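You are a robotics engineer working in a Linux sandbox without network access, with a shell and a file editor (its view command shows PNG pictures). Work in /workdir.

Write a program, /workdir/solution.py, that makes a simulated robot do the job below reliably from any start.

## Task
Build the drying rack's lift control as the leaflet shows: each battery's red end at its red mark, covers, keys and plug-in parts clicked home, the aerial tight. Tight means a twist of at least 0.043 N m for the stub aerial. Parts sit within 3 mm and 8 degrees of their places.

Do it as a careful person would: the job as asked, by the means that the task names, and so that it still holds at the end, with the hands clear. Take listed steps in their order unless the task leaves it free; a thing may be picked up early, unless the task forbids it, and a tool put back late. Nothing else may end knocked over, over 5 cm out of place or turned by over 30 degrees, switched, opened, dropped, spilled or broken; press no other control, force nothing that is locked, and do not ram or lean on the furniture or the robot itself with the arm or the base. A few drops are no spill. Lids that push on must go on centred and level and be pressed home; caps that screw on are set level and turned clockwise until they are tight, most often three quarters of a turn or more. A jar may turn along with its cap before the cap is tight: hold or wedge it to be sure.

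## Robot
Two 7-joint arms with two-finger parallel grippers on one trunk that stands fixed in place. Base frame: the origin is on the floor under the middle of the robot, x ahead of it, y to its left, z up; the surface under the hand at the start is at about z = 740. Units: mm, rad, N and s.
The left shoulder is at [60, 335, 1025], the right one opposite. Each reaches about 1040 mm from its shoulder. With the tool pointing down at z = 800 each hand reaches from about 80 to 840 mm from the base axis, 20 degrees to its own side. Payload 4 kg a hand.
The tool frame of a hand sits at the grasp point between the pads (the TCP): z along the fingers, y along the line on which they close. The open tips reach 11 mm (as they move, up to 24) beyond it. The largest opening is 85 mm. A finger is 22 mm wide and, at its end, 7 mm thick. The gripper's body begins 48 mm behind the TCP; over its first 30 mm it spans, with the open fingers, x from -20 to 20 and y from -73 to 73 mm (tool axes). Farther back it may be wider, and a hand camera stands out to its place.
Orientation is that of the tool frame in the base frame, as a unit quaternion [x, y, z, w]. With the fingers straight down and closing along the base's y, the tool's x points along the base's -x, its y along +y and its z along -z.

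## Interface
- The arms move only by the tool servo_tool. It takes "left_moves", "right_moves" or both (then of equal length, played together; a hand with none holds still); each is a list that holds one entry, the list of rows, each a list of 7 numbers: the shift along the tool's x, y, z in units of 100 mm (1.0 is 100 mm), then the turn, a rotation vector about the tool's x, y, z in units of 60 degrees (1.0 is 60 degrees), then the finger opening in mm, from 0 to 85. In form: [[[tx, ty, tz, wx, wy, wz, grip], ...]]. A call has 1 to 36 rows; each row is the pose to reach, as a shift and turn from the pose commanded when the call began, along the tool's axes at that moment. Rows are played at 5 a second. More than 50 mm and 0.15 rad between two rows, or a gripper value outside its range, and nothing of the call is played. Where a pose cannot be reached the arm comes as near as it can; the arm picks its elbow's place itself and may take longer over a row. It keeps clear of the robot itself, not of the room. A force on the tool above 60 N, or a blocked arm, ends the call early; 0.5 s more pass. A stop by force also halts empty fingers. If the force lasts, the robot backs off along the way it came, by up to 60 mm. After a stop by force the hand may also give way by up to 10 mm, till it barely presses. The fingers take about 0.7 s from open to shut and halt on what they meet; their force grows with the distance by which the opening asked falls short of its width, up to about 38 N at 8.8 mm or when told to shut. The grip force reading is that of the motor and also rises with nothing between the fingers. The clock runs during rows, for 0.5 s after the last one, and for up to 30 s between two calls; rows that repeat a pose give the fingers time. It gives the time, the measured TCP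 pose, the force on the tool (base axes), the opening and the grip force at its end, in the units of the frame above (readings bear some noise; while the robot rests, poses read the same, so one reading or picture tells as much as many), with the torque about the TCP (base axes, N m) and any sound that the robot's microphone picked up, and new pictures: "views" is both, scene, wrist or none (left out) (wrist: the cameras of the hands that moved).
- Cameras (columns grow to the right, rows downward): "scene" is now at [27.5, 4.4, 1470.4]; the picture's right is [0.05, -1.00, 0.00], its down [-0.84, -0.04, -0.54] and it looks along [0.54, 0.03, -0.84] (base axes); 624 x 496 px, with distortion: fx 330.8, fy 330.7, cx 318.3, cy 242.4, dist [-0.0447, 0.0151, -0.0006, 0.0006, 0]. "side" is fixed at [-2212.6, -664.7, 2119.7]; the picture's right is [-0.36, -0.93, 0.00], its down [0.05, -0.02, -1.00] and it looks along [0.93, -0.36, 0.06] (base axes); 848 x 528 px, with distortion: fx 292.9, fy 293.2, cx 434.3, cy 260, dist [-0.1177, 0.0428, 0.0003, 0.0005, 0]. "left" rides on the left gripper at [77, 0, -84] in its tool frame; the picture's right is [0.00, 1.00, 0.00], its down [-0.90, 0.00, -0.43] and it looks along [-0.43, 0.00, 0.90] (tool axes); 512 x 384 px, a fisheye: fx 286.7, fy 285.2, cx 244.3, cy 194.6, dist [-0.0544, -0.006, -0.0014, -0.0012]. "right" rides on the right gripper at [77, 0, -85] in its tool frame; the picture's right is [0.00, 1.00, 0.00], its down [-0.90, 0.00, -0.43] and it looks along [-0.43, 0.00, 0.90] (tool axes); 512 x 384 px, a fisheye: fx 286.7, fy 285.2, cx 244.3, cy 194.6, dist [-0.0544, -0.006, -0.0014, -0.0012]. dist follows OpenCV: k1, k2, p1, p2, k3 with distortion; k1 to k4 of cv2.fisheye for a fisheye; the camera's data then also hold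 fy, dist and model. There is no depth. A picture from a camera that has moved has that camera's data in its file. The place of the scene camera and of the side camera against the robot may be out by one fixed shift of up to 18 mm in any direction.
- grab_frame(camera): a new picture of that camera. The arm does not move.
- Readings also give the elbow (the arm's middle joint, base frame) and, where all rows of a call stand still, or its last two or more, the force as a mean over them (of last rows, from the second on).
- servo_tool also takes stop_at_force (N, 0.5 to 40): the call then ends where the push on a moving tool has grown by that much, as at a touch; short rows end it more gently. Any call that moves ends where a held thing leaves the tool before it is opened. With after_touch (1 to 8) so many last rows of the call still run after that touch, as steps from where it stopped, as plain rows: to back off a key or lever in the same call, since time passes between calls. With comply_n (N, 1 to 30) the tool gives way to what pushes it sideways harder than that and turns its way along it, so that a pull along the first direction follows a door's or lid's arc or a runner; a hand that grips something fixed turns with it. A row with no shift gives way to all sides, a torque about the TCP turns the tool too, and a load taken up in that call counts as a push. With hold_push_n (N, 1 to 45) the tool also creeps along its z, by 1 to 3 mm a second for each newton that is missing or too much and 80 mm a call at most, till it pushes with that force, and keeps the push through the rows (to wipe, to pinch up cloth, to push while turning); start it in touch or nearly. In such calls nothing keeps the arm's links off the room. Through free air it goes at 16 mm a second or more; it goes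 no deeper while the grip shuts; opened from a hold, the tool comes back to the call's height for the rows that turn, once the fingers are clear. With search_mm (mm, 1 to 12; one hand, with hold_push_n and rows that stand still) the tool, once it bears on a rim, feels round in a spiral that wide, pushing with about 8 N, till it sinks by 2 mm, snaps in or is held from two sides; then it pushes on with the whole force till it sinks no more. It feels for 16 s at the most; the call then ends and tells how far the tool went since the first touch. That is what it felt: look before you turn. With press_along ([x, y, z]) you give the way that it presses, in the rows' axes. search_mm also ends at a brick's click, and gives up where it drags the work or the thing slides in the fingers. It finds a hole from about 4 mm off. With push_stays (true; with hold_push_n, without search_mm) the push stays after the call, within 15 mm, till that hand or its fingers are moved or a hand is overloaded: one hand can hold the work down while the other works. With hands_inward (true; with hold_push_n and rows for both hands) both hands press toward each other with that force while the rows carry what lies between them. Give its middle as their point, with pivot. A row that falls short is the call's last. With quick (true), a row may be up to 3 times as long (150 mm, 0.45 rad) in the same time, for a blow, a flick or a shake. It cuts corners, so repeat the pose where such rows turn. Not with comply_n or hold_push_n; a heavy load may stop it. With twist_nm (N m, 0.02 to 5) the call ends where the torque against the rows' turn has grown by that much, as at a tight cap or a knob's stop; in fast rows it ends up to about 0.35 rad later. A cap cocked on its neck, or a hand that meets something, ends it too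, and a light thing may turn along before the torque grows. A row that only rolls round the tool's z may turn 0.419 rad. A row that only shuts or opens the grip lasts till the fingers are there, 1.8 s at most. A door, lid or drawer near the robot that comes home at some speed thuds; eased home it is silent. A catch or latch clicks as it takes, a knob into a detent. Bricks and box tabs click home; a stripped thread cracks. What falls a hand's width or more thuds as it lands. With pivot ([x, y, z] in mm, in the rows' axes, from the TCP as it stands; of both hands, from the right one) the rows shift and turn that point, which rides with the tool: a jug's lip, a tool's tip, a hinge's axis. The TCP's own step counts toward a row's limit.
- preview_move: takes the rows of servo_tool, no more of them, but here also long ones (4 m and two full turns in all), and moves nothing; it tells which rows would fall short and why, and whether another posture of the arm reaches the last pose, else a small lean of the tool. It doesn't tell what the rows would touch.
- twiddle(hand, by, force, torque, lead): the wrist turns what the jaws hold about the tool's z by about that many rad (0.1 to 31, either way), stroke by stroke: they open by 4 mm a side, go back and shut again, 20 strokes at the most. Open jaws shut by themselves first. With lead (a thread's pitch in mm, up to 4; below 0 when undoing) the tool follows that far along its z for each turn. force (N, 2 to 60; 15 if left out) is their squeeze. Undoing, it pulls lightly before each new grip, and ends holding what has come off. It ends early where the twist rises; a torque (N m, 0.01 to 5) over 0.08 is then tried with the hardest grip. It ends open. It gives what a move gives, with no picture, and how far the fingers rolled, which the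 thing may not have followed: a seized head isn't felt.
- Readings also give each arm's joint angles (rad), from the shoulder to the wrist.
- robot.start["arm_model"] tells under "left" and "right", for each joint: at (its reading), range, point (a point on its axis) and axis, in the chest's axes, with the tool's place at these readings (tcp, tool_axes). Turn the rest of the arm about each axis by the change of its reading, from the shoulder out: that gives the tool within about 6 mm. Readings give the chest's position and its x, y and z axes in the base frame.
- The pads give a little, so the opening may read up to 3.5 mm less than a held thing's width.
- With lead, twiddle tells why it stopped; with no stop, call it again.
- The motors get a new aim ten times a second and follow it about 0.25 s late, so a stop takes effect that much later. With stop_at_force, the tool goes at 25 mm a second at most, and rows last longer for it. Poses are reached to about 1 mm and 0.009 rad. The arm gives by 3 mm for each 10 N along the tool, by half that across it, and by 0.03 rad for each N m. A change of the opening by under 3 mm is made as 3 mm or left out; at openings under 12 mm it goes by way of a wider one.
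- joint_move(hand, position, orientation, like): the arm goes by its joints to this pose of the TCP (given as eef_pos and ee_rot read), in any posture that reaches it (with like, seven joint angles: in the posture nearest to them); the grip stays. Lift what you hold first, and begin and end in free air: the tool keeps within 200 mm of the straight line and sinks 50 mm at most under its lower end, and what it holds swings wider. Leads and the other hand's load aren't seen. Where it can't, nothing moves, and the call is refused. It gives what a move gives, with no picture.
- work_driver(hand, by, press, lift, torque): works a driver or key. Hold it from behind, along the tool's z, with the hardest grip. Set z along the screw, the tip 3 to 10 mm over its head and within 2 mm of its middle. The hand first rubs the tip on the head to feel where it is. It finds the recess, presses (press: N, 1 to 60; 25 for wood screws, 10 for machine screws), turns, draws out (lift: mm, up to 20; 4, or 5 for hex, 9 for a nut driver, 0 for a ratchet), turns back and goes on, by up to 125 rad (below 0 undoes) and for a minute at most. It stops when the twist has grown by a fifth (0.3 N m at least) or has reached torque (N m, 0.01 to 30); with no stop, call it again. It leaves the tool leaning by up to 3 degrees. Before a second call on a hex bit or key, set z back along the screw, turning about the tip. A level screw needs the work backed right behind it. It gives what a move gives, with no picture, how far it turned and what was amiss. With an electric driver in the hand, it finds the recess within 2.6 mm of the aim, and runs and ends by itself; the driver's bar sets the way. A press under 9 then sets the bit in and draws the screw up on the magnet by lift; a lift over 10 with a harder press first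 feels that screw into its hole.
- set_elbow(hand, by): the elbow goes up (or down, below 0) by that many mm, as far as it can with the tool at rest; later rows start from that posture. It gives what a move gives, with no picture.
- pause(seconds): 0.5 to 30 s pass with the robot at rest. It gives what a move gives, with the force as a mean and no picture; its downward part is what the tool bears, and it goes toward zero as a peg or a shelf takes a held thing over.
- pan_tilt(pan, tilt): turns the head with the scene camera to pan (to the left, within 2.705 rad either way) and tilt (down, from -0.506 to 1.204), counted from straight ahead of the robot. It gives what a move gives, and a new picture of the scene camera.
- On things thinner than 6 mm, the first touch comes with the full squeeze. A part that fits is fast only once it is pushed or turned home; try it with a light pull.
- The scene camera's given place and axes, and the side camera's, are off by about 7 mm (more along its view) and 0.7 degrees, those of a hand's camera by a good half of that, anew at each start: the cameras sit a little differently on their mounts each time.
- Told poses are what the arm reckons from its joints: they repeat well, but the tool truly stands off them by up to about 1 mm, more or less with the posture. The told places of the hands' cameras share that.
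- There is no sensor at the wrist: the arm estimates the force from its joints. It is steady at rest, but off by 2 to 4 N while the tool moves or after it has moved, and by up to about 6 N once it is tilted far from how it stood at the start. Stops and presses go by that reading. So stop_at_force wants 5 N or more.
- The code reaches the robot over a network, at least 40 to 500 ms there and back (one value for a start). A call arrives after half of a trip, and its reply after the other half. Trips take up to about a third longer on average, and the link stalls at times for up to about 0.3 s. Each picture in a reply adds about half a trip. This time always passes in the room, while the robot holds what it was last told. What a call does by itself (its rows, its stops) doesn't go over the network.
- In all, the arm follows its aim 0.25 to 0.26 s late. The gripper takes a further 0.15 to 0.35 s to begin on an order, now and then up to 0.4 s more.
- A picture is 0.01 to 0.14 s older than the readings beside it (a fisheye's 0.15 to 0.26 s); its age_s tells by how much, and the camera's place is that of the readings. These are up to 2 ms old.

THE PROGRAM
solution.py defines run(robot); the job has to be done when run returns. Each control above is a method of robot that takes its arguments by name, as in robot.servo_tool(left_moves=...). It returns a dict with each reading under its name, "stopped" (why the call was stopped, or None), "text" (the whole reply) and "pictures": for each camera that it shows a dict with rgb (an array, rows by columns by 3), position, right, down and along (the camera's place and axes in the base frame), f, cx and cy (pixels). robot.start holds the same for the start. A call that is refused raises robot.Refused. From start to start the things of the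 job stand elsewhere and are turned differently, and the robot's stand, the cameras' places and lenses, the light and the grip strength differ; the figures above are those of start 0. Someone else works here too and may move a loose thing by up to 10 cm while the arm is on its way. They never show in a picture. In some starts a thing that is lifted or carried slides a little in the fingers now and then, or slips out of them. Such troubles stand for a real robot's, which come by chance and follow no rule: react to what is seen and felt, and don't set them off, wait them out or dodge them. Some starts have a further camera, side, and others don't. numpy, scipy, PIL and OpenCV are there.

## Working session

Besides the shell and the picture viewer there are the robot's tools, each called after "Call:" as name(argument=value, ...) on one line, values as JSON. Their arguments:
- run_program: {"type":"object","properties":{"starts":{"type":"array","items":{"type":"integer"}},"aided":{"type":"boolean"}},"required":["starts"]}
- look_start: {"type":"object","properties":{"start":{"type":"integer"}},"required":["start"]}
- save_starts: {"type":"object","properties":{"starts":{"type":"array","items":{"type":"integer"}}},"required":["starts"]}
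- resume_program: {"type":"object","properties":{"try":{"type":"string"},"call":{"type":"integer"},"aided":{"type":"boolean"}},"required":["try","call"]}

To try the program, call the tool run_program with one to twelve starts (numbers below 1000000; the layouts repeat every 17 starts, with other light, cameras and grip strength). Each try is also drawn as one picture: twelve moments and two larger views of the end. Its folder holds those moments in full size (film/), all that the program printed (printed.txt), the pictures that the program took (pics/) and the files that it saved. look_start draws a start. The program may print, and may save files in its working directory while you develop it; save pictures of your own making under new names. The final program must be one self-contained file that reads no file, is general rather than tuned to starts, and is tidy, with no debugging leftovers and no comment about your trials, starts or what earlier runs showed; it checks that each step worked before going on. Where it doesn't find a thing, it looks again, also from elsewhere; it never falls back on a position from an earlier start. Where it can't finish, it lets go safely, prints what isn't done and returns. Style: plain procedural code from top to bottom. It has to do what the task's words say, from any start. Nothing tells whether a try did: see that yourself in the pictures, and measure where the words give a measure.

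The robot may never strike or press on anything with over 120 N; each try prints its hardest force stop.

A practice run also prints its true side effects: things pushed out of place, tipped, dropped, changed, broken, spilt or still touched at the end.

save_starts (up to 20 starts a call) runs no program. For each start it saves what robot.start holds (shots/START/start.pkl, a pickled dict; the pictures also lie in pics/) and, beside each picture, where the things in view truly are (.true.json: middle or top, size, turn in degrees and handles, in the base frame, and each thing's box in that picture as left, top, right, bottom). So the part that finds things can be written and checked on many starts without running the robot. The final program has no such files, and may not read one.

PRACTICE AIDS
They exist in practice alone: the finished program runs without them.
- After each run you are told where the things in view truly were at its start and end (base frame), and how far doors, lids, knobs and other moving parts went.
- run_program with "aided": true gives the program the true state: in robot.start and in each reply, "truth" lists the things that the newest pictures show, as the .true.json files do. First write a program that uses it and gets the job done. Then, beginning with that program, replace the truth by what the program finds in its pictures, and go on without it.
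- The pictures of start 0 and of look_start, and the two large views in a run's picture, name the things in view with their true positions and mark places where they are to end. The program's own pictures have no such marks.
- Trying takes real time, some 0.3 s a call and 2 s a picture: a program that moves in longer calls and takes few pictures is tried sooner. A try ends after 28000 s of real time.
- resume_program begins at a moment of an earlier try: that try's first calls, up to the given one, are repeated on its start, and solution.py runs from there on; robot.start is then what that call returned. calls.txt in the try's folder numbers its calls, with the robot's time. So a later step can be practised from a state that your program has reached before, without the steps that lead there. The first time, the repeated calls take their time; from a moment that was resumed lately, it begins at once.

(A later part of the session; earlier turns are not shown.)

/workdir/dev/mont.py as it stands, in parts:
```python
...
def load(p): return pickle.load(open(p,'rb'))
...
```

Call:
run_program(starts=[102,103,104,105,106,107,108,109,110,111,112,113], aided=false)

```text
start 102: the program ran to its end; ended at 1493 s after 687 calls; force stops 0; side effects: none; picture: runs/048_start102/film.png
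truly, at the start (base frame, mm): control back shell middle [583.0, 55.0, 748.0], turned -52.0 degrees; battery middle [371.0, 180.0, 747.0], turned 112.0 degrees; battery middle [501.0, 151.0, 747.0], turned 48.0 degrees; circuit board middle [327.0, 49.0, 753.0], turned -59.0 degrees; radio module middle [442.0, -130.0, 745.0], turned -6.0 degrees; buzzer middle [385.0, -53.0, 745.0], turned 7.0 degrees; control face plate middle [486.0, -63.0, 749.0], turned -39.0 degrees; battery cover middle [743.0, -134.0, 749.0], turned 75.0 degrees; dimmer wheel middle [598.0, -154.0, 747.0], turned 104.0 degrees; stub aerial middle [642.0, -104.0, 748.0], turned 97.0 degrees; green key cap middle [455.0, 63.0, 748.0], turned 70.0 degrees; red key cap middle [715.0, -35.0, 748.0], turned 31.0 degrees; blue key cap middle [541.0, -172.0, 748.0], turned -97.0 degrees; yellow key cap middle [564.0, -251.0, 748.0], turned -38.0 degrees; control leaflet middle [678.0, 140.0, 887.0], turned -45.0 degrees; battery rest middle [444.0, 189.0, 743.0], turned -45.0 degrees
truly, at the end (base frame, mm): control back shell middle [588.0, 60.0, 748.0], turned -52.0 degrees; circuit board middle [610.0, 32.0, 763.0], turned -52.0 degrees; control face plate middle [610.0, 32.0, 759.0], turned -52.0 degrees; battery cover middle [548.0, 111.0, 759.0], turned 129.0 degrees; dimmer wheel middle [649.0, 3.0, 776.0], turned 168.0 degrees; stub aerial middle [595.0, 71.0, 792.0], turned -154.0 degrees; green key cap middle [579.0, 53.0, 769.0], turned 128.0 degrees; red key cap middle [594.0, 34.0, 769.0], turned 125.0 degrees; blue key cap middle [609.0, 15.0, 769.0], turned -52.0 degrees; yellow key cap middle [624.0, -3.0, 769.0], turned 38.0 degrees; battery rest middle [444.0, 189.0, 743.0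], turned -45.0 degrees; board rest middle [378.0, 109.0, 744.0], turned -44.0 degrees; control leaflet middle [678.0, 140.0, 887.0], turned -45.0 degrees; large gear middle [732.0, -265.0, 744.0], turned -45.0 degrees
The lift control is built.

start 103: the program ran to its end; ended at 1709 s after 799 calls; force stops 0; side effects: none; picture: runs/048_start103/film.png
truly, at the start (base frame, mm): control back shell middle [527.0, 60.0, 748.0], turned -45.0 degrees; battery middle [337.0, 222.0, 747.0], turned 38.0 degrees; battery middle [470.0, 192.0, 747.0], turned -147.0 degrees; circuit board middle [281.0, 107.0, 753.0], turned -151.0 degrees; radio module middle [476.0, -4.0, 745.0], turned -79.0 degrees; buzzer middle [432.0, 160.0, 745.0], turned -48.0 degrees; control face plate middle [527.0, -127.0, 749.0], turned -56.0 degrees; battery cover middle [667.0, -123.0, 749.0], turned -36.0 degrees; dimmer wheel middle [601.0, 77.0, 747.0], turned -34.0 degrees; stub aerial middle [650.0, -19.0, 748.0], turned 46.0 degrees; green key cap middle [407.0, 61.0, 748.0], turned -160.0 degrees; red key cap middle [694.0, -47.0, 748.0], turned 167.0 degrees; blue key cap middle [799.0, -67.0, 748.0], turned 127.0 degrees; yellow key cap middle [612.0, -240.0, 748.0], turned 3.0 degrees; control leaflet middle [642.0, 176.0, 887.0], turned -45.0 degrees; battery rest middle [408.0, 225.0, 743.0], turned -45.0 degrees
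truly, at the end (base frame, mm): control back shell middle [531.0, 57.0, 748.0], turned -47.0 degrees; control face plate middle [555.0, 32.0, 759.0], turned -47.0 degrees; dimmer wheel middle [596.0, 6.0, 776.0], turned -26.0 degrees; red key cap middle [538.0, 32.0, 769.0], turned 133.0 degrees; blue key cap middle [555.0, 15.0, 769.0], turned 133.0 degrees; battery rest middle [408.0, 225.0, 743.0], turned -45.0 degrees; board rest middle [342.0, 146.0, 744.0], turned -47.0 degrees; control leaflet middle [642.0, 176.0, 887.0], turned -45.0 degrees; large gear middle [697.0, -230.0, 744.0], turned -45.0 degrees; guide roller middle [721.0, -332.0, 753.0], turned -45.0 degrees
Trying again, as the buzzer is not where it was.
The lift control is built.

start 104: the program ran to its end; ended at 1583 s after 720 calls; force stops 0; side effects: none; picture: runs/048_start104/film.png
truly, at the start (base frame, mm): control back shell middle [535.0, -33.0, 748.0], turned -47.0 degrees; battery middle [381.0, 192.0, 747.0], turned 88.0 degrees; battery middle [513.0, 86.0, 747.0], turned -31.0 degrees; circuit board middle [365.0, -42.0, 753.0], turned -118.0 degrees; radio module middle [226.0, 34.0, 745.0], turned -9.0 degrees; buzzer middle [289.0, 120.0, 745.0], turned -54.0 degrees; control face plate middle [459.0, -147.0, 749.0], turned 170.0 degrees; battery cover middle [700.0, -112.0, 749.0], turned -49.0 degrees; dimmer wheel middle [624.0, -332.0, 747.0], turned -146.0 degrees; stub aerial middle [677.0, -185.0, 748.0], turned 107.0 degrees; green key cap middle [616.0, -6.0, 748.0], turned 53.0 degrees; red key cap middle [838.0, -79.0, 748.0], turned -158.0 degrees; blue key cap middle [460.0, 84.0, 748.0], turned -130.0 degrees; yellow key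 cap middle [618.0, -197.0, 748.0], turned -9.0 degrees; control leaflet middle [618.0, 131.0, 887.0], turned -45.0 degrees; battery rest middle [408.0, 154.0, 743.0], turned -45.0 degrees
truly, at the end (base frame, mm): control back shell middle [540.0, -31.0, 748.0], turned -49.0 degrees; circuit board middle [563.0, -58.0, 763.0], turned -49.0 degrees; control face plate middle [563.0, -58.0, 759.0], turned -49.0 degrees; battery cover middle [497.0, 18.0, 759.0], turned -49.0 degrees; dimmer wheel middle [604.0, -85.0, 776.0], turned -180.0 degrees; stub aerial middle [546.0, -20.0, 792.0], turned 88.0 degrees; green key cap middle [531.0, -38.0, 769.0], turned -49.0 degrees; red key cap middle [547.0, -56.0, 769.0], turned -139.0 degrees; blue key cap middle [563.0, -75.0, 769.0], turned 41.0 degrees; yellow key cap middle [578.0, -93.0, 769.0], turned -139.0 degrees; battery rest middle [408.0, 154.0, 743.0], turned -45.0 degrees; board rest middle [343.0, 74.0, 744.0], turned -45.0 degrees; control leaflet middle [618.0, 131.0, 887.0], turned -45.0 degrees; large gear middle [696.0, -301.0, 744.0], turned -45.0 degrees; guide roller middle [721.0, -403.0, 753.0], turned -45.0 degrees; thrust bush middle [771.0, -346.0, 744.0], turned -45.0 degrees
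Trying again, as the board is not where it was.
The lift control is built.

start 105: the program ran to its end; ended at 1697 s after 619 calls; force stops 1, the hardest at 60 N; side effects: none; picture: runs/048_start105/film.png
truly, at the start (base frame, mm): control back shell middle [515.0, 20.0, 748.0], turned -90.0 degrees; battery middle [513.0, 227.0, 751.0], turned -101.0 degrees; battery middle [570.0, 246.0, 751.0], turned -143.0 degrees; circuit board middle [377.0, 228.0, 758.0], turned 52.0 degrees; radio module middle [439.0, 86.0, 745.0], turned -160.0 degrees; buzzer middle [364.0, 173.0, 745.0], turned 93.0 degrees; control face plate middle [376.0, -86.0, 749.0], turned -67.0 degrees; battery cover middle [548.0, -156.0, 749.0], turned 95.0 degrees; dimmer wheel middle [445.0, 135.0, 747.0], turned -156.0 degrees; stub aerial middle [499.0, -234.0, 748.0], turned -27.0 degrees; green key cap middle [573.0, -84.0, 748.0], turned 169.0 degrees; red key cap middle [456.0, -107.0, 748.0], turned -64.0 degrees; blue key cap middle [584.0, 165.0, 748.0], turned -105.0 degrees; yellow key cap middle [353.0, -216.0, 748.0], turned -63.0 degrees; cable drum middle [535.0, -305.0, 757.0], turned -90.0 degrees; battery rest middle [535.0, 223.0, 743.0], turned -101.0 degrees
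truly, at the end (base frame, mm): control back shell middle [522.0, 19.0, 748.0], turned -91.0 degrees; circuit board middle [521.0, -16.0, 763.0], turned -91.0 degrees; control face plate middle [521.0, -16.0, 759.0], turned -91.0 degrees; battery cover middle [523.0, 85.0, 759.0], turned -91.0 degrees; dimmer wheel middle [533.0, -63.0, 776.0], turned 5.0 degrees; stub aerial middle [534.0, 24.0, 792.0], turned 111.0 degrees; green key cap middle [510.0, 20.0, 769.0], turned 179.0 degrees; red key cap middle [510.0, -4.0, 769.0], turned 89.0 degrees; blue key cap middle [509.0, -28.0, 769.0], turned -1.0 degrees; yellow key cap middle [509.0, -52.0, 769.0], turned 88.0 degrees; guide roller middle [375.0, -395.0, 753.0], turned -90.0 degrees; large gear middle [430.0, -305.0, 744.0], turned -90.0 degrees; thrust bush middle [450.0, -390.0, 744.0], turned -90.0 degrees; board rest middle [445.0, 210.0, 744.0], turned -90.0 degrees; cable drum middle [535.0, -305.0, 757.0], turned -90.0 degrees; pinion shaft middle [540.0, -390.0, 781.0], turned -90.0 degrees
Trying again, as the buzzer is not to be seen.
Trying again, as the cover is not where it was.
The lift control is built.

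start 106: the program ran to its end; ended at 1581 s after 665 calls; force stops 0; side effects: none; picture: runs/048_start106/film.png
truly, at the start (base frame, mm): control back shell middle [616.0, 8.0, 748.0], turned -46.0 degrees; battery middle [523.0, 158.0, 751.0], turned -37.0 degrees; battery middle [550.0, 193.0, 751.0], turned -37.0 degrees; circuit board middle [418.0, 55.0, 760.0], turned -115.0 degrees; radio module middle [344.0, 109.0, 745.0], turned 22.0 degrees; buzzer middle [470.0, 198.0, 745.0], turned 57.0 degrees; control face plate middle [555.0, -97.0, 749.0], turned 119.0 degrees; battery cover middle [795.0, -163.0, 749.0], turned -156.0 degrees; dimmer wheel middle [694.0, -109.0, 747.0], turned -55.0 degrees; stub aerial middle [667.0, -180.0, 748.0], turned -80.0 degrees; green key cap middle [720.0, -218.0, 748.0], turned -113.0 degrees; red key cap middle [464.0, -22.0, 748.0], turned -122.0 degrees; blue key cap middle [503.0, -161.0, 748.0], turned 4.0 degrees; yellow key cap middle [667.0, -322.0, 748.0], turned 60.0 degrees; board rest middle [414.0, 74.0, 744.0], turned -45.0 degrees; battery rest middle [537.0, 175.0, 743.0], turned -37.0 degrees
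truly, at the end (base frame, mm): control back shell middle [615.0, 5.0, 748.0], turned -51.0 degrees; control face plate middle [638.0, -22.0, 759.0], turned -51.0 degrees; battery cover middle [574.0, 55.0, 759.0], turned -51.0 degrees; dimmer wheel middle [678.0, -51.0, 776.0], turned 179.0 degrees; stub aerial middle [622.0, 16.0, 792.0], turned -167.0 degrees; green key cap middle [606.0, -2.0, 769.0], turned 39.0 degrees; red key cap middle [622.0, -21.0, 769.0], turned 39.0 degrees; blue key cap middle [637.0, -39.0, 769.0], turned -51.0 degrees; yellow key cap middle [652.0, -58.0, 769.0], turned 39.0 degrees; battery rest middle [536.0, 173.0, 743.0], turned -37.0 degrees; board rest middle [412.0, 75.0, 744.0], turned -45.0 degrees; large gear middle [767.0, -301.0, 744.0], turned -45.0 degrees
Trying again, as the green is not where it was.
The lift control is built.

start 107: the program ran to its end; ended at 2238 s after 858 calls; force stops 0; side effects: none; picture: runs/048_start107/film.png
truly, at the start (base frame, mm): control back shell middle [552.0, -4.0, 748.0], turned -31.0 degrees; battery middle [378.0, 130.0, 751.0], turned -41.0 degrees; battery middle [469.0, 122.0, 747.0], turned 118.0 degrees; circuit board middle [272.0, 48.0, 758.0], turned 46.0 degrees; radio module middle [385.0, 225.0, 745.0], turned -140.0 degrees; buzzer middle [423.0, -42.0, 745.0], turned -94.0 degrees; control face plate middle [451.0, -112.0, 749.0], turned -129.0 degrees; battery cover middle [681.0, -147.0, 749.0], turned 86.0 degrees; dimmer wheel middle [549.0, -115.0, 747.0], turned 45.0 degrees; stub aerial middle [561.0, -188.0, 748.0], turned -142.0 degrees; green key cap middle [533.0, -264.0, 748.0], turned 75.0 degrees; red key cap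 middle [382.0, -63.0, 748.0], turned -39.0 degrees; blue key cap middle [649.0, -229.0, 748.0], turned 147.0 degrees; yellow key cap middle [423.0, 16.0, 748.0], turned -30.0 degrees; control leaflet middle [636.0, 120.0, 887.0], turned -45.0 degrees; battery rest middle [393.0, 147.0, 743.0], turned -41.0 degrees
truly, at the end (base frame, mm): control back shell middle [557.0, -10.0, 748.0], turned -33.0 degrees; circuit board middle [587.0, -29.0, 763.0], turned -33.0 degrees; buzzer middle [611.0, -30.0, 758.0], turned -79.0 degrees; control face plate middle [587.0, -29.0, 759.0], turned -33.0 degrees; battery cover middle [502.0, 25.0, 759.0], turned -32.0 degrees; dimmer wheel middle [633.0, -44.0, 776.0], turned 108.0 degrees; stub aerial middle [560.0, 3.0, 792.0], turned -142.0 degrees; green key cap middle [550.0, -20.0, 769.0], turned -123.0 degrees; red key cap middle [571.0, -33.0, 769.0], turned 57.0 degrees; blue key cap middle [591.0, -46.0, 769.0], turned -33.0 degrees; yellow key cap middle [611.0, -59.0, 769.0], turned 57.0 degrees; battery rest middle [393.0, 147.0, 743.0], turned -41.0 degrees; board rest middle [343.0, 74.0, 744.0], turned -45.0 degrees; large gear middle [697.0, -301.0, 744.0], turned -45.0 degrees; control leaflet middle [636.0, 120.0, 887.0], turned -45.0 degrees; guide roller middle [721.0, -403.0, 753.0], turned -45.0 degrees
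Trying again, as the red slipped out.
Trying again, as the blue slipped out.
The lift control is built.

start 108: the program ran to its end; ended at 2190 s after 842 calls; force stops 0; side effects: none; picture: runs/048_start108/film.png
truly, at the start (base frame, mm): control back shell middle [598.0, 60.0, 748.0], turned -45.0 degrees; battery middle [454.0, 218.0, 751.0], turned -46.0 degrees; battery middle [518.0, 181.0, 747.0], turned 118.0 degrees; circuit board middle [400.0, 132.0, 758.0], turned 63.0 degrees; radio module middle [327.0, 68.0, 745.0], turned -74.0 degrees; buzzer middle [580.0, 160.0, 745.0], turned 20.0 degrees; control face plate middle [503.0, 36.0, 749.0], turned -44.0 degrees; battery cover middle [706.0, -51.0, 749.0], turned 114.0 degrees; dimmer wheel middle [555.0, -56.0, 747.0], turned 165.0 degrees; stub aerial middle [655.0, -123.0, 748.0], turned 35.0 degrees; green key cap middle [456.0, -57.0, 748.0], turned -68.0 degrees; red key cap middle [671.0, -201.0, 748.0], turned 21.0 degrees; blue key cap middle [587.0, -86.0, 748.0], turned 28.0 degrees; yellow key cap middle [686.0, -261.0, 748.0], turned 28.0 degrees; board rest middle [414.0, 145.0, 744.0], turned -45.0 degrees; battery rest middle [470.0, 234.0, 743.0], turned -46.0 degrees
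truly, at the end (base frame, mm): control back shell middle [602.0, 60.0, 748.0], turned -46.0 degrees; circuit board middle [627.0, 35.0, 763.0], turned -46.0 degrees; control face plate middle [626.0, 35.0, 759.0], turned -46.0 degrees; battery cover middle [557.0, 108.0, 759.0], turned -46.0 degrees; dimmer wheel middle [668.0, 9.0, 776.0], turned -82.0 degrees; stub aerial middle [608.0, 72.0, 792.0], turned -2.0 degrees; green key cap middle [594.0, 53.0, 769.0], turned -136.0 degrees; red key cap middle [610.0, 35.0, 769.0], turned 44.0 degrees; blue key cap middle [627.0, 18.0, 769.0], turned -45.0 degrees; yellow key cap middle [643.0, 1.0, 769.0], turned -46.0 degrees; battery rest middle [470.0, 234.0, 743.0], turned -46.0 degrees; board rest middle [417.0, 143.0, 744.0], turned -45.0 degrees; control leaflet middle [710.0, 178.0, 887.0], turned -46.0 degrees
Trying again, as the fingers met something at the board.
Trying again, as the yellow slipped out.
Trying again, as the blue slipped out.
The lift control is built.

start 109: the program ran to its end; ended at 1786 s after 745 calls; force stops 0; side effects: none; picture: runs/048_start109/film.png
truly, at the start (base frame, mm): control back shell middle [584.0, 133.0, 748.0], turned 136.0 degrees; battery middle [412.0, 246.0, 747.0], turned -117.0 degrees; battery middle [490.0, 248.0, 751.0], turned -42.0 degrees; circuit board middle [388.0, 116.0, 759.0], turned 133.0 degrees; radio module middle [344.0, 47.0, 745.0], turned -111.0 degrees; buzzer middle [497.0, 36.0, 745.0], turned -63.0 degrees; control face plate middle [560.0, -37.0, 749.0], turned -57.0 degrees; battery cover middle [715.0, -45.0, 749.0], turned -142.0 degrees; dimmer wheel middle [420.0, 6.0, 747.0], turned -140.0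 degrees; stub aerial middle [654.0, -177.0, 748.0], turned -110.0 degrees; green key cap middle [677.0, 10.0, 748.0], turned 168.0 degrees; red key cap middle [434.0, -45.0, 748.0], turned -73.0 degrees; blue key cap middle [620.0, -114.0, 748.0], turned -46.0 degrees; yellow key cap middle [695.0, -145.0, 748.0], turned -81.0 degrees; control leaflet middle [710.0, 169.0, 887.0], turned -44.0 degrees; battery rest middle [475.0, 231.0, 743.0], turned -42.0 degrees
truly, at the end (base frame, mm): control back shell middle [581.0, 133.0, 748.0], turned 133.0 degrees; circuit board middle [557.0, 158.0, 763.0], turned 133.0 degrees; control face plate middle [557.0, 158.0, 759.0], turned 133.0 degrees; battery cover middle [625.0, 85.0, 759.0], turned -47.0 degrees; dimmer wheel middle [516.0, 184.0, 776.0], turned 83.0 degrees; stub aerial middle [575.0, 120.0, 792.0], turned -17.0 degrees; green key cap middle [590.0, 139.0, 769.0], turned 132.0 degrees; red key cap middle [574.0, 157.0, 769.0], turned -138.0 degrees; blue key cap middle [558.0, 175.0, 769.0], turned -47.0 degrees; yellow key cap middle [541.0, 192.0, 769.0], turned -48.0 degrees; battery rest middle [476.0, 231.0, 743.0], turned -42.0 degrees; board rest middle [415.0, 146.0, 744.0], turned -45.0 degrees; control leaflet middle [710.0, 169.0, 887.0], turned -44.0 degrees
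Trying again, as the cover is not where it was.
The lift control is built.

start 110: the program ran to its end; ended at 1517 s after 644 calls; force stops 0; side effects: none; picture: runs/048_start110/film.png
truly, at the start (base frame, mm): control back shell middle [633.0, 25.0, 748.0], turned -45.0 degrees; battery middle [473.0, 199.0, 750.0], turned 154.0 degrees; battery middle [567.0, 178.0, 749.0], turned 145.0 degrees; circuit board middle [435.0, 4.0, 759.0], turned 135.0 degrees; radio module middle [403.0, 48.0, 745.0], turned 68.0 degrees; buzzer middle [657.0, 100.0, 745.0], turned 18.0 degrees; control face plate middle [565.0, -83.0, 749.0], turned 57.0 degrees; battery cover middle [759.0, -74.0, 749.0], turned 27.0 degrees; dimmer wheel middle [629.0, -249.0, 747.0], turned 52.0 degrees; stub aerial middle [829.0, -124.0, 748.0], turned 130.0 degrees; green key cap middle [730.0, -178.0, 748.0], turned -153.0 degrees; red key cap middle [638.0, -119.0, 748.0], turned 138.0 degrees; blue key cap middle [531.0, 5.0, 748.0], turned -17.0 degrees; yellow key cap middle [806.0, -174.0, 748.0], turned 107.0 degrees; battery rest middle [518.0, 191.0, 743.0], turned -50.0 degrees; control leaflet middle [726.0, 165.0, 887.0], turned -46.0 degrees
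truly, at the end (base frame, mm): control back shell middle [636.0, 32.0, 748.0], turned -47.0 degrees; control face plate middle [660.0, 6.0, 759.0], turned -47.0 degrees; battery cover middle [592.0, 79.0, 759.0], turned 133.0 degrees; yellow key cap middle [676.0, -28.0, 769.0], turned -138.0 degrees; battery rest middle [518.0, 192.0, 743.0], turned -50.0 degrees; board rest middle [449.0, 110.0, 744.0], turned -45.0 degrees; control leaflet middle [726.0, 165.0, 887.0], turned -46.0 degrees
Trying again, as the radio is not to be seen.
The lift control is built.

start 111: the program ran to its end; ended at 1315 s after 489 calls; force stops 0; side effects: none; picture: runs/048_start111/film.png
truly, at the start (base frame, mm): control back shell middle [633.0, 166.0, 748.0], turned -45.0 degrees; battery middle [496.0, 306.0, 751.0], turned -27.0 degrees; battery middle [516.0, 346.0, 751.0], turned -27.0 degrees; circuit board middle [385.0, 233.0, 759.0], turned -115.0 degrees; radio module middle [608.0, 282.0, 745.0], turned -33.0 degrees; buzzer middle [722.0, 185.0, 745.0], turned -68.0 degrees; control face plate middle [518.0, 102.0, 749.0], turned 119.0 degrees; battery cover middle [795.0, 67.0, 749.0], turned -136.0 degrees; dimmer wheel middle [734.0, -61.0, 747.0], turned 112.0 degrees; stub aerial middle [635.0, -18.0, 748.0], turned 110.0 degrees; green key cap middle [665.0, -105.0, 748.0], turned -65.0 degrees; red key cap middle [660.0, 234.0, 748.0], turned -44.0 degrees; blue key cap middle [747.0, -191.0, 748.0], turned 143.0 degrees; yellow key cap middle [721.0, 54.0, 748.0], turned -131.0 degrees; board rest middle [442.0, 240.0, 744.0], turned -45.0 degrees; battery rest middle [506.0, 326.0, 743.0], turned -27.0 degrees
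truly, at the end (base frame, mm): control back shell middle [636.0, 166.0, 748.0], turned -49.0 degrees; circuit board middle [659.0, 139.0, 763.0], turned -49.0 degrees; control face plate middle [659.0, 140.0, 759.0], turned -49.0 degrees; battery cover middle [593.0, 215.0, 759.0], turned -49.0 degrees; dimmer wheel middle [699.0, 112.0, 776.0], turned 137.0 degrees; green key cap middle [626.0, 159.0, 769.0], turned 42.0 degrees; red key cap middle [642.0, 141.0, 769.0], turned -49.0 degrees; blue key cap middle [658.0, 122.0, 769.0], turned -139.0 degrees; yellow key cap middle [674.0, 104.0, 769.0], turned 41.0 degrees; battery rest middle [505.0, 324.0, 743.0], turned -27.0 degrees; control leaflet middle [749.0, 282.0, 887.0], turned -45.0 degrees
The lift control is built.

start 112: the program ran to its end; ended at 3037 s after 1285 calls; force stops 0; side effects: none; picture: runs/048_start112/film.png
truly, at the start (base frame, mm): control back shell middle [627.0, 145.0, 748.0], turned -43.0 degrees; battery middle [459.0, 279.0, 750.0], turned -52.0 degrees; battery middle [463.0, 344.0, 747.0], turned 172.0 degrees; circuit board middle [411.0, 196.0, 761.0], turned 134.0 degrees; radio module middle [374.0, 135.0, 745.0], turned -88.0 degrees; buzzer middle [546.0, 246.0, 745.0], turned -121.0 degrees; control face plate middle [532.0, -4.0, 749.0], turned -40.0 degrees; battery cover middle [714.0, 5.0, 749.0], turned 67.0 degrees; dimmer wheel middle [707.0, -134.0, 747.0], turned -152.0 degrees; stub aerial middle [616.0, -118.0, 748.0], turned -153.0 degrees; green key cap middle [609.0, 52.0, 748.0], turned 160.0 degrees; blue key cap middle [670.0, -193.0, 748.0], turned -59.0 degrees; yellow key cap middle [526.0, 109.0, 748.0],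 turned 88.0 degrees; control leaflet middle [710.0, 243.0, 887.0], turned -44.0 degrees; battery rest middle [495.0, 270.0, 743.0], turned -48.0 degrees; board rest middle [414.0, 216.0, 744.0], turned -45.0 degrees
truly, at the end (base frame, mm): control back shell middle [656.0, 142.0, 748.0], turned -49.0 degrees; circuit board middle [674.0, 121.0, 765.0], turned -49.0 degrees; radio module middle [374.0, 135.0, 745.0], turned -88.0 degrees; buzzer middle [704.0, 108.0, 756.0], turned -143.0 degrees; control face plate middle [532.0, -4.0, 749.0], turned -40.0 degrees; battery cover middle [714.0, 5.0, 749.0], turned 67.0 degrees; dimmer wheel middle [707.0, -134.0, 747.0], turned -152.0 degrees; stub aerial middle [616.0, -118.0, 748.0], turned -153.0 degrees; green key cap middle [609.0, 52.0, 748.0], turned 160.0 degrees; red key cap middle [807.0, -14.0, 748.0], turned 74.0 degrees; blue key cap middle [670.0, -193.0, 748.0], turned -59.0 degrees; board rest middle [414.0, 216.0, 744.0], turned -45.0 degrees; battery rest middle [495.0, 270.0, 743.0], turned -48.0 degrees; control leaflet middle [710.0, 243.0, 887.0], turned -44.0 degrees
Trying again, as the shell is not where it was.
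Trying again, as the shell is not where it was.
Trying again, as the buzzer is not where it was.
Trying again, as the shell is not where it was.
Trying again, as the shell is not where it was.
Trying again, as the shell is not where it was.
Trying again, as the shell is not where it was.
Trying again, as the fingers met something at the buzzer.
Trying again, as the shell is not where it was.
Trying again, as the shell is not where it was.
Trying again, as the shell is not where it was.
Trying again, as the fingers met something at the buzzer.
Stopped, as twelve attempts have failed.  Not built in: buzzer, radio, cover, plate, aerial, wheel, green, yellow, red, blue.

start 113: the program ran to its end; ended at 1482 s after 663 calls; force stops 0; side effects: none; picture: runs/048_start113/film.png
truly, at the start (base frame, mm): control back shell middle [547.0, -41.0, 748.0], turned -51.0 degrees; battery middle [390.0, 141.0, 747.0], turned -139.0 degrees; battery middle [485.0, 218.0, 747.0], turned 39.0 degrees; circuit board middle [328.0, 37.0, 759.0], turned 57.0 degrees; radio module middle [366.0, -59.0, 745.0], turned -119.0 degrees; buzzer middle [567.0, -189.0, 745.0], turned 33.0 degrees; control face plate middle [457.0, -103.0, 749.0], turned 141.0 degrees; battery cover middle [687.0, -204.0, 749.0], turned 131.0 degrees; dimmer wheel middle [610.0, -333.0, 747.0], turned -106.0 degrees; stub aerial middle [586.0, -240.0, 748.0], turned 118.0 degrees; green key cap middle [374.0, -130.0, 748.0], turned -158.0 degrees; red key cap middle [650.0, -130.0, 748.0], turned -51.0 degrees; blue key cap middle [611.0, -168.0, 748.0], turned -109.0 degrees; yellow key cap middle [673.0, -56.0, 748.0], turned 56.0 degrees; board rest middle [381.0, 30.0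, 744.0], turned -37.0 degrees; battery rest middle [444.0, 118.0, 743.0], turned -45.0 degrees
truly, at the end (base frame, mm): control back shell middle [552.0, -41.0, 748.0], turned -52.0 degrees; circuit board middle [574.0, -69.0, 763.0], turned -52.0 degrees; radio module middle [579.0, -55.0, 758.0], turned 128.0 degrees; buzzer middle [597.0, -78.0, 758.0], turned -122.0 degrees; control face plate middle [574.0, -69.0, 759.0], turned -52.0 degrees; battery cover middle [512.0, 10.0, 759.0], turned -52.0 degrees; dimmer wheel middle [613.0, -98.0, 776.0], turned -166.0 degrees; stub aerial middle [559.0, -30.0, 792.0], turned 131.0 degrees; green key cap middle [543.0, -47.0, 769.0], turned 128.0 degrees; red key cap middle [557.0, -66.0, 769.0], turned -52.0 degrees; blue key cap middle [572.0, -85.0, 769.0], turned -142.0 degrees; yellow key cap middle [587.0, -104.0, 769.0], turned 38.0 degrees; battery rest middle [444.0, 118.0, 743.0], turned -45.0 degrees; board rest middle [382.0, 30.0, 744.0], turned -37.0 degrees; large gear middle [732.0, -336.0, 744.0], turned -45.0 degrees
The lift control is built.
```

View /workdir/runs/048_start112/film.png

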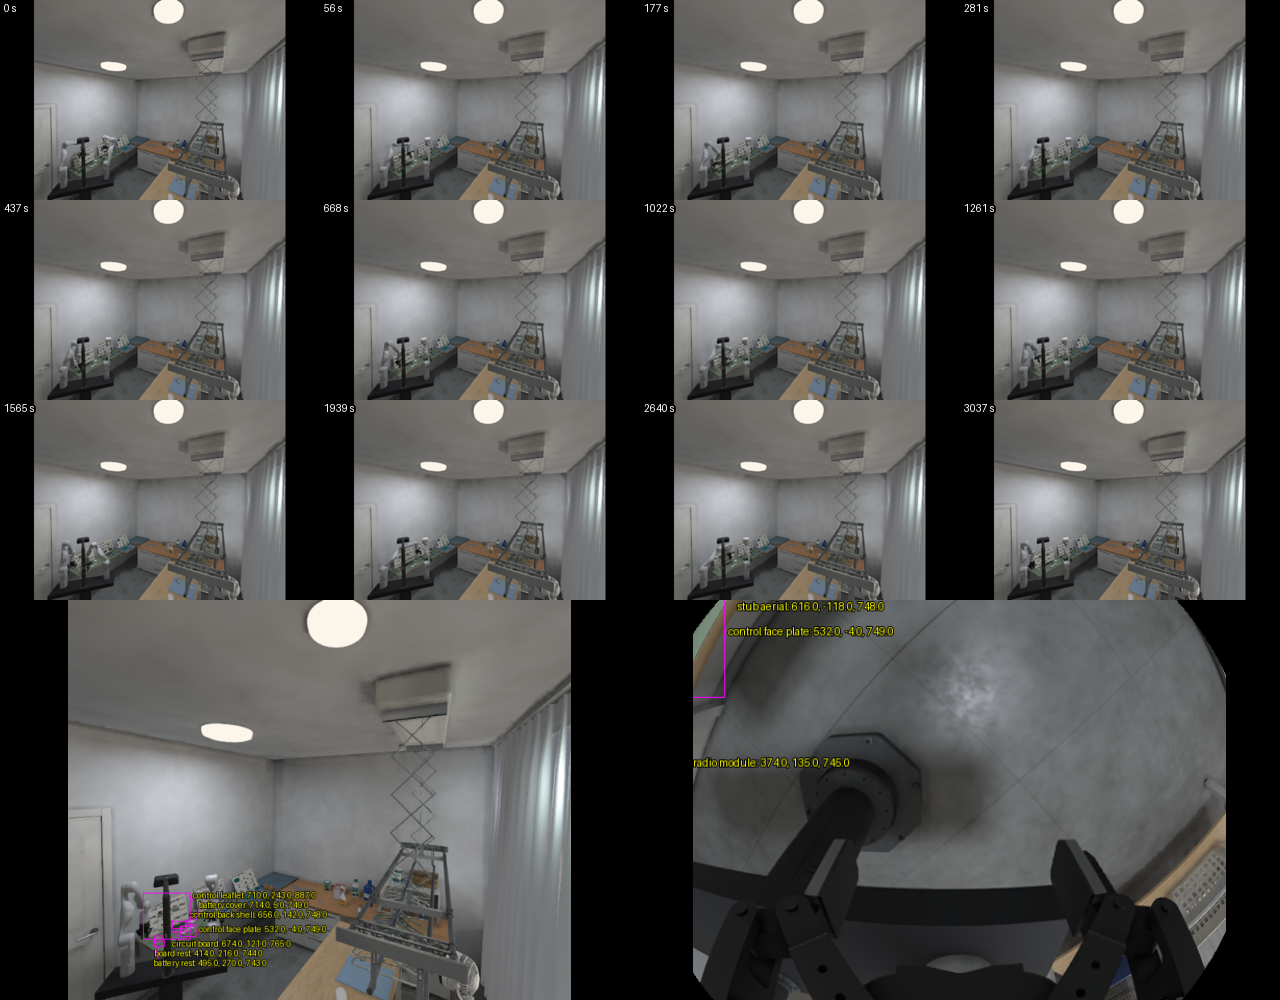

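```bash
cd /workdir; ls runs/048_start112 | head; ls runs/048_start112/pics | head -70 | tr '\n' ' '; sed -n 1,3p runs/048_start112/calls.txt | cut -c1-300; grep -n "stop_at_force\|stopped" runs/048_start112/calls.txt | head -5 | cut -c1-400
```

```text
calls.txt
film
film.png
pics
printed.txt
solution.py
000_left.json 000_left.png 000_right.json 000_right.png 000_scene.json 000_scene.png 002_left.json 002_left.png 004_right.json 004_right.png 017_left.json 017_left.png 022_left.json 022_left.png 027_left.json 027_left.png 033_left.json 033_left.png 039_left.json 039_left.png 043_left.json 043_left.png 050_right.json 050_right.png 053_right.json 053_right.png 056_right.json 056_right.png 059_right.json 059_right.png 062_right.json 062_right.png 064_right.json 064_right.png 074_left.json 074_left.png 083_left.json 083_left.png 088_left.json 088_left.png 093_left.json 093_left.png 098_left.json 098_left.png 1001_right.json 1001_right.png 1006_left.json 1006_left.png 1010_left.json 1010_left.png 1014_left.json 1014_left.png 1019_left.json 1019_left.png 1023_left.json 1023_left.png 102_left.json 102_left.png 1030_left.json 1030_left.png 1036_left.json 1036_left.png 1047_left.json 1047_left.png 1050_left.json 1050_left.png 1054_left.json 1054_left.png 1059_right.json 1059_right.png 1 1.9 s servo_tool
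2 2.1 s grab_frame
3 4.2 s servo_tool
```

```bash
cd /workdir; python3 - <<'EOF'
import glob, json, os
fs = sorted(glob.glob('runs/048_start112/pics/*.json'), key=lambda f:int(os.path.basename(f).split('_')[0]))
for f in fs[:90]:
    d=json.load(open(f)); print(os.path.basename(f)[:-5], [round(x) for x in d['position']], end=' | ')
EOF
cat dev/cat.py
```

```text
000_left [427, 205, 1063] | 000_scene [-2162, -700, 2291] | 000_right [413, -235, 1152] | 002_left [332, 150, 1084] | 004_right [332, -150, 1084] | 017_left [454, 356, 1010] | 022_left [419, 221, 1008] | 027_left [549, 185, 1009] | 033_left [562, 37, 1010] | 039_left [710, 48, 1008] | 043_left [692, -109, 1005] | 050_right [579, 53, 1009] | 053_right [709, 25, 1010] | 056_right [756, -124, 1010] | 059_right [839, -183, 1004] | 062_right [862, -340, 1002] | 064_right [953, -338, 987] | 074_left [420, 334, 888] | 083_left [406, 240, 888] | 088_left [499, 226, 888] | 093_left [514, 320, 887] | 098_left [401, 355, 885] | 102_left [404, 354, 840] | 109_left [640, 115, 880] | 125_left [641, 115, 878] | 140_left [640, 116, 879] | 157_left [637, 118, 887] | 166_left [528, 333, 887] | 170_left [462, 398, 891] | 175_left [417, 377, 889] | 181_left [443, 287, 888] | 187_left [556, 310, 882] | 191_left [555, 306, 836] | 199_left [516, 263, 878] | 205_left [516, 264, 885] | 216_left [457, 135, 908] | 221_left [473, 242, 908] | 225_left [367, 258, 908] | 233_left [351, 152, 908] | 240_left [347, 264, 884] | 245_left [346, 264, 837] | 251_left [667, 0, 883] | 254_left [720, 53, 866] | 264_left [719, 55, 882] | 274_left [509, 299, 879] | 279_left [599, 207, 878] | 283_left [601, 192, 897] | 287_left [601, 191, 851] | 292_left [751, 99, 892] | 306_left [458, 353, 1010] | 310_left [441, 260, 1009] | 314_left [495, 124, 1010] | 318_left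 [617, 83, 1009] | 322_left [672, -54, 1010] | 326_left [754, -54, 1004] | 333_right [477, 140, 1009] | 336_right [625, 67, 1009] | 338_right [655, -38, 1010] | 340_right [802, -109, 1008] | 342_right [825, -206, 1009] | 344_right [868, -254, 987] | 347_right [898, -400, 987] | 349_right [386, 125, 877] | 355_left [387, 18, 863] | 359_left [516, 31, 862] | 363_left [502, 160, 862] | 366_left [496, 146, 896] | 371_left [496, 145, 851] | 375_left [760, 99, 891] | 387_left [458, 353, 1009] | 392_left [450, 189, 1008] | 396_left [581, 153, 1009] | 400_left [596, 5, 1010] | 405_left [742, 16, 1008] | 409_left [725, -141, 1005] | 412_left [850, -103, 985] | 420_right [564, 170, 1010] | 422_right [612, 20, 1009] | 425_right [702, 9, 1005] | 427_right [764, -180, 1009] | 429_right [863, -161, 1002] | 432_right [893, -372, 1003] | 434_right [400, 140, 877] | 439_left [401, 34, 862] | 443_left [530, 46, 863] | 448_left [517, 174, 862] | 452_left [458, 353, 1009] | 456_left [469, 232, 1010] | 460_left [524, 95, 1009] | 463_left [646, 55, 1009] | import sys,cv2,numpy as np
# usage: cat.py width files...  -> pics/v.jpg
W=int(sys.argv[1]); rows=[[]]; w=0
for f in sys.argv[2:]:
    im=cv2.imread(f); cv2.putText(im,f.split('/')[-1][:-4],(4,14),0,.45,(0,255,255),1)
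    if w+im.shape[1]>W and rows[-1]: rows.append([]); w=0
    rows[-1].append(im); w+=im.shape[1]
out=[]
for r in rows:
    h=max(i.shape[0] for i in r); x=np.hstack([np.pad(i,((0,h-i.shape[0]),(0,0),(0,0))) for i in r]); out.append(np.pad(x,((0,0),(0,max(0,W-x.shape[1])),(0,0)))[:,:W])
cv2.imwrite('/workdir/pics/v.jpg',np.vstack(out))
```

```bash
cd /workdir; P=runs/048_start112/pics; python3 dev/cat.py 1536 $P/245_left.png $P/251_left.png $P/254_left.png $P/264_left.png $P/292_left.png $P/375_left.png; sed -n 240,266p runs/048_start112/calls.txt | tr '\n' ';'
```

```text
240 505.8 s servo_tool;241 506.0 s grab_frame;242 509.6 s servo_tool;243 511.2 s servo_tool;244 511.4 s grab_frame;245 512.8 s servo_tool;246 514.9 s servo_tool;247 517.3 s servo_tool;248 517.5 s grab_frame;249 519.3 s servo_tool;250 521.2 s servo_tool;251 523.2 s servo_tool;252 524.8 s servo_tool;253 525.0 s grab_frame;254 527.9 s servo_tool;255 530.2 s servo_tool;256 532.5 s servo_tool;257 533.9 s servo_tool;258 535.0 s servo_tool;259 538.1 s servo_tool;260 539.1 s servo_tool;261 541.0 s servo_tool;262 543.2 s servo_tool;263 545.8 s servo_tool;264 548.6 s servo_tool;265 550.5 s servo_tool;266 550.7 s grab_frame;
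```

View /workdir/pics/v.jpg

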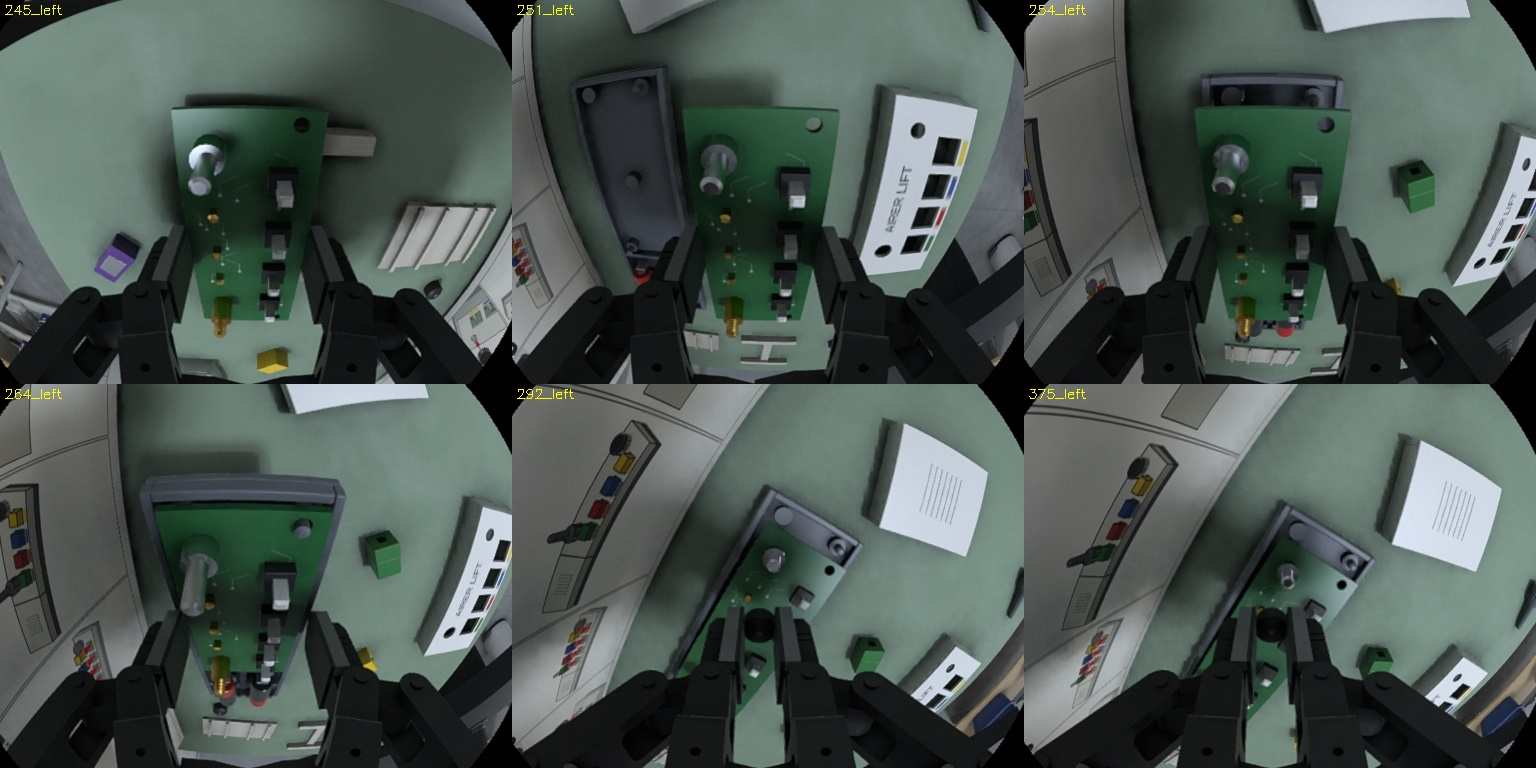

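```bash
cd /workdir; for f in runs/0{37,40,47}_*/log.txt; do grep -A3 "  press board" $f | grep -o "g [0-9.]*" | tr '\n' ' '; grep -B1 "  press board" $f | grep -o "g [0-9.]*" | tr '\n' ' '; echo -n "| "; done; echo; f=$(ls runs/037_*/log.txt | head -1); grep -B8 -A16 "  press board" $f | cut -c1-220; sed -n 249,280p runs/048_start112/calls.txt | tr '\n' ';'
```

```text
g 53.6 g 53.6 g 48.8 g  | g 54.0 g 54.0 g 48.8 g  | g 54.0 g 54.0 g 48.8 g  | g 53.9 g 53.5 g 48.6 g  | g 53.7 g 53.7 g 48.8 g  | g 54.0 g 54.0 g 49.2 g  | g 54.1 g 54.1 g 48.9 g  | g 53.7 g 53.7 g 48.9 g  | g 53.4 g 53.4 g 48.8 g  | | g 53.9 g 53.9 g 48.7 g  | g 53.5 g 53.5 g 48.8 g  | | g 53.8 g 53.8 g 48.6 g  | | g 54.0 g 54.0 g 49.2 g  | g 53.4 g 53.4 g 48.8 g  | g 53.6 g 53.6 g 48.9 g  | g 53.9 g 53.9 g 49.3 g  | g 53.4 g 53.4 g 48.8 g  | g 53.6 g 53.6 g 49.1 g  | g 53.5 g 53.5 g 48.8 g  | g 53.6 g 54.0 g 49.1 g  | g 54.1 g 54.1 g 48.8 g  | 
  slide [0.63, 0.63, 0.64, 0.47, 0.22, 0.32, 0.24]
  hold board 0.63 shift [ 0.25  0.34 -0.14] turn [-0.11 -0.11  0.  ] z 37.9 ERR [-0.1 -0.1 -0.8] tilt 0
  relocate shell 0.36 shift [-0.   -0.4  -0.03] turn [0.01 0.   0.11] z -0.0 ERR [-0.5 -0.3  0.5] tilt 0
  #239 servo l 4  [514.4, -15.7, 779.7] F [-0.1, -0.9, 2.2] g 48.8 el [276, 71, 1277] q [ 0.9  0.9  0.5  1.4 -0.4  0.9 -1.9]
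  lag [ 0.14  0.03 -0.28  0.27  0.02 -0.19]
  #240 servo l 13 {'stop_at_force': 8} [515.1, -15.7, 771.3] F [-1.2, 0.3, 3.7] g 48.8 el [280, 70, 1272] q [ 0.9  0.9  0.4  1.4 -0.4  0.9 -1.9] stopped in row 11 (left hand): the force on the tool changed by as much as 
  engage board [0. 0.] [ 0.68 -0.14  0.32] 0
  #241 servo l 17 {'stop_at_force': 20} [515.4, -15.9, 771.3] F [-1.1, 1.2, 2.9] g 48.8 el [281, 70, 1272] q [ 0.9  0.9  0.4  1.4 -0.4  0.9 -1.9] stopped in row 8 (left hand): the force on the tool changed by as much as 
  press board [ 0.98 -0.34  0.32] 0
  #242 servo l 4  [515.4, -15.9, 771.2] F [-1.2, 0.9, 2.3] g 53.6 el [281, 70, 1272] q [ 0.9  0.9  0.4  1.4 -0.4  0.9 -1.9]
  #243 servo l 6  [515.1, -15.8, 810.8] F [-0.1, 1.1, -0.1] g 53.6 el [269, 80, 1291] q [ 0.9  0.9  0.5  1.4 -0.4  1.  -1.9]
  #244 grab_frame {'camera': 'left'}
  follow shell 0.42 shift [-0.07 -0.26 -0.02] turn [ 0.   -0.   -0.01] z -0.1 ERR [-0.6 -0.6  0.4] tilt 0
  #245 servo l 4  [515.0, -15.7, 810.7] F [-0.1, 1.1, -0.2] g 0.0 el [269, 80, 1291] q [ 0.9  0.9  0.5  1.4 -0.4  1.  -1.9]
  #246 servo l 3  [516.5, -15.0, 789.2] F [0.3, -0.4, 3.2] g 0.0 el [276, 75, 1280] q [ 0.9  0.9  0.5  1.4 -0.4  1.  -1.9]
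  #247 servo l 19 {'stop_at_force': 25} [516.7, -14.8, 776.9] F [-0.8, 1.0, 3.3] g 0.0 el [280, 72, 1274] q [ 0.9  0.9  0.4  1.4 -0.4  0.9 -1.9] stopped in row 17 (left hand): the force on the tool changed by as much as 
  thumb board 25 [ 0.19  0.29 -0.28] 0
  #248 servo l 3  [516.6, -14.9, 811.4] F [-0.7, 1.0, -0.7] g 0.0 el [270, 81, 1291] q [ 0.9  0.9  0.5  1.4 -0.4  1.  -1.9]
STEP buzzer 248
TROUBLE the buzzer is not to be seen
  #249 servo l 4  [516.2, -15.5, 869.7] F [1.0, 0.1, 0.9] g 0.0 el [254, 95, 1315] q [ 0.9  0.8  0.5  1.3 -0.4  1.1 -2. ]
  travel 0 0 6.8
  #250 servo l 17  [532.9, 227.6, 911.8] F [-1.3, -1.3, 0.3] g 85.2 el [233, 226, 1394] q [ 0.6  0.5  0.4  1.7  0.   0.9 -0.8]
  #251 grab_frame {'camera': 'left'}
  travel 0 0 10.5
249 519.3 s servo_tool;250 521.2 s servo_tool;251 523.2 s servo_tool;252 524.8 s servo_tool;253 525.0 s grab_frame;254 527.9 s servo_tool;255 530.2 s servo_tool;256 532.5 s servo_tool;257 533.9 s servo_tool;258 535.0 s servo_tool;259 538.1 s servo_tool;260 539.1 s servo_tool;261 541.0 s servo_tool;262 543.2 s servo_tool;263 545.8 s servo_tool;264 548.6 s servo_tool;265 550.5 s servo_tool;266 550.7 s grab_frame;267 554.0 s servo_tool;268 556.7 s servo_tool;269 558.2 s servo_tool;270 558.5 s grab_frame;271 561.3 s servo_tool;272 564.0 s servo_tool;273 565.2 s servo_tool;274 565.4 s grab_frame;275 569.0 s servo_tool;276 571.5 s servo_tool;277 571.8 s grab_frame;278 574.2 s servo_tool;279 576.7 s servo_tool;280 578.5 s servo_tool;
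```

```bash
cd /workdir; python3 - <<'EOF'
import cv2, numpy as np
P='runs/048_start112/pics/'
ims=[cv2.imread(P+f)[60:384,100:400] for f in ('254_left.png','264_left.png')]
im=np.hstack([cv2.resize((255*(i/255.)**0.55).astype(np.uint8),None,fx=2.5,fy=2.5,interpolation=cv2.INTER_CUBIC) for i in ims])
cv2.imwrite('pics/v.jpg',im)
EOF
cat runs/048_start112/pics/264_left.json
```

```text
{"position": [719.4, 55.1, 882.0], "right": [-0.6675, -0.7444, -0.0185], "down": [-0.6144, 0.5368, 0.5783], "along": [-0.4206, 0.3974, -0.8157], "f": 286.7, "cx": 244.3, "cy": 194.6, "fy": 285.2, "dist": [-0.0544, -0.006, -0.0014, -0.0012], "model": "fisheye", "age_s": 0.21}
```

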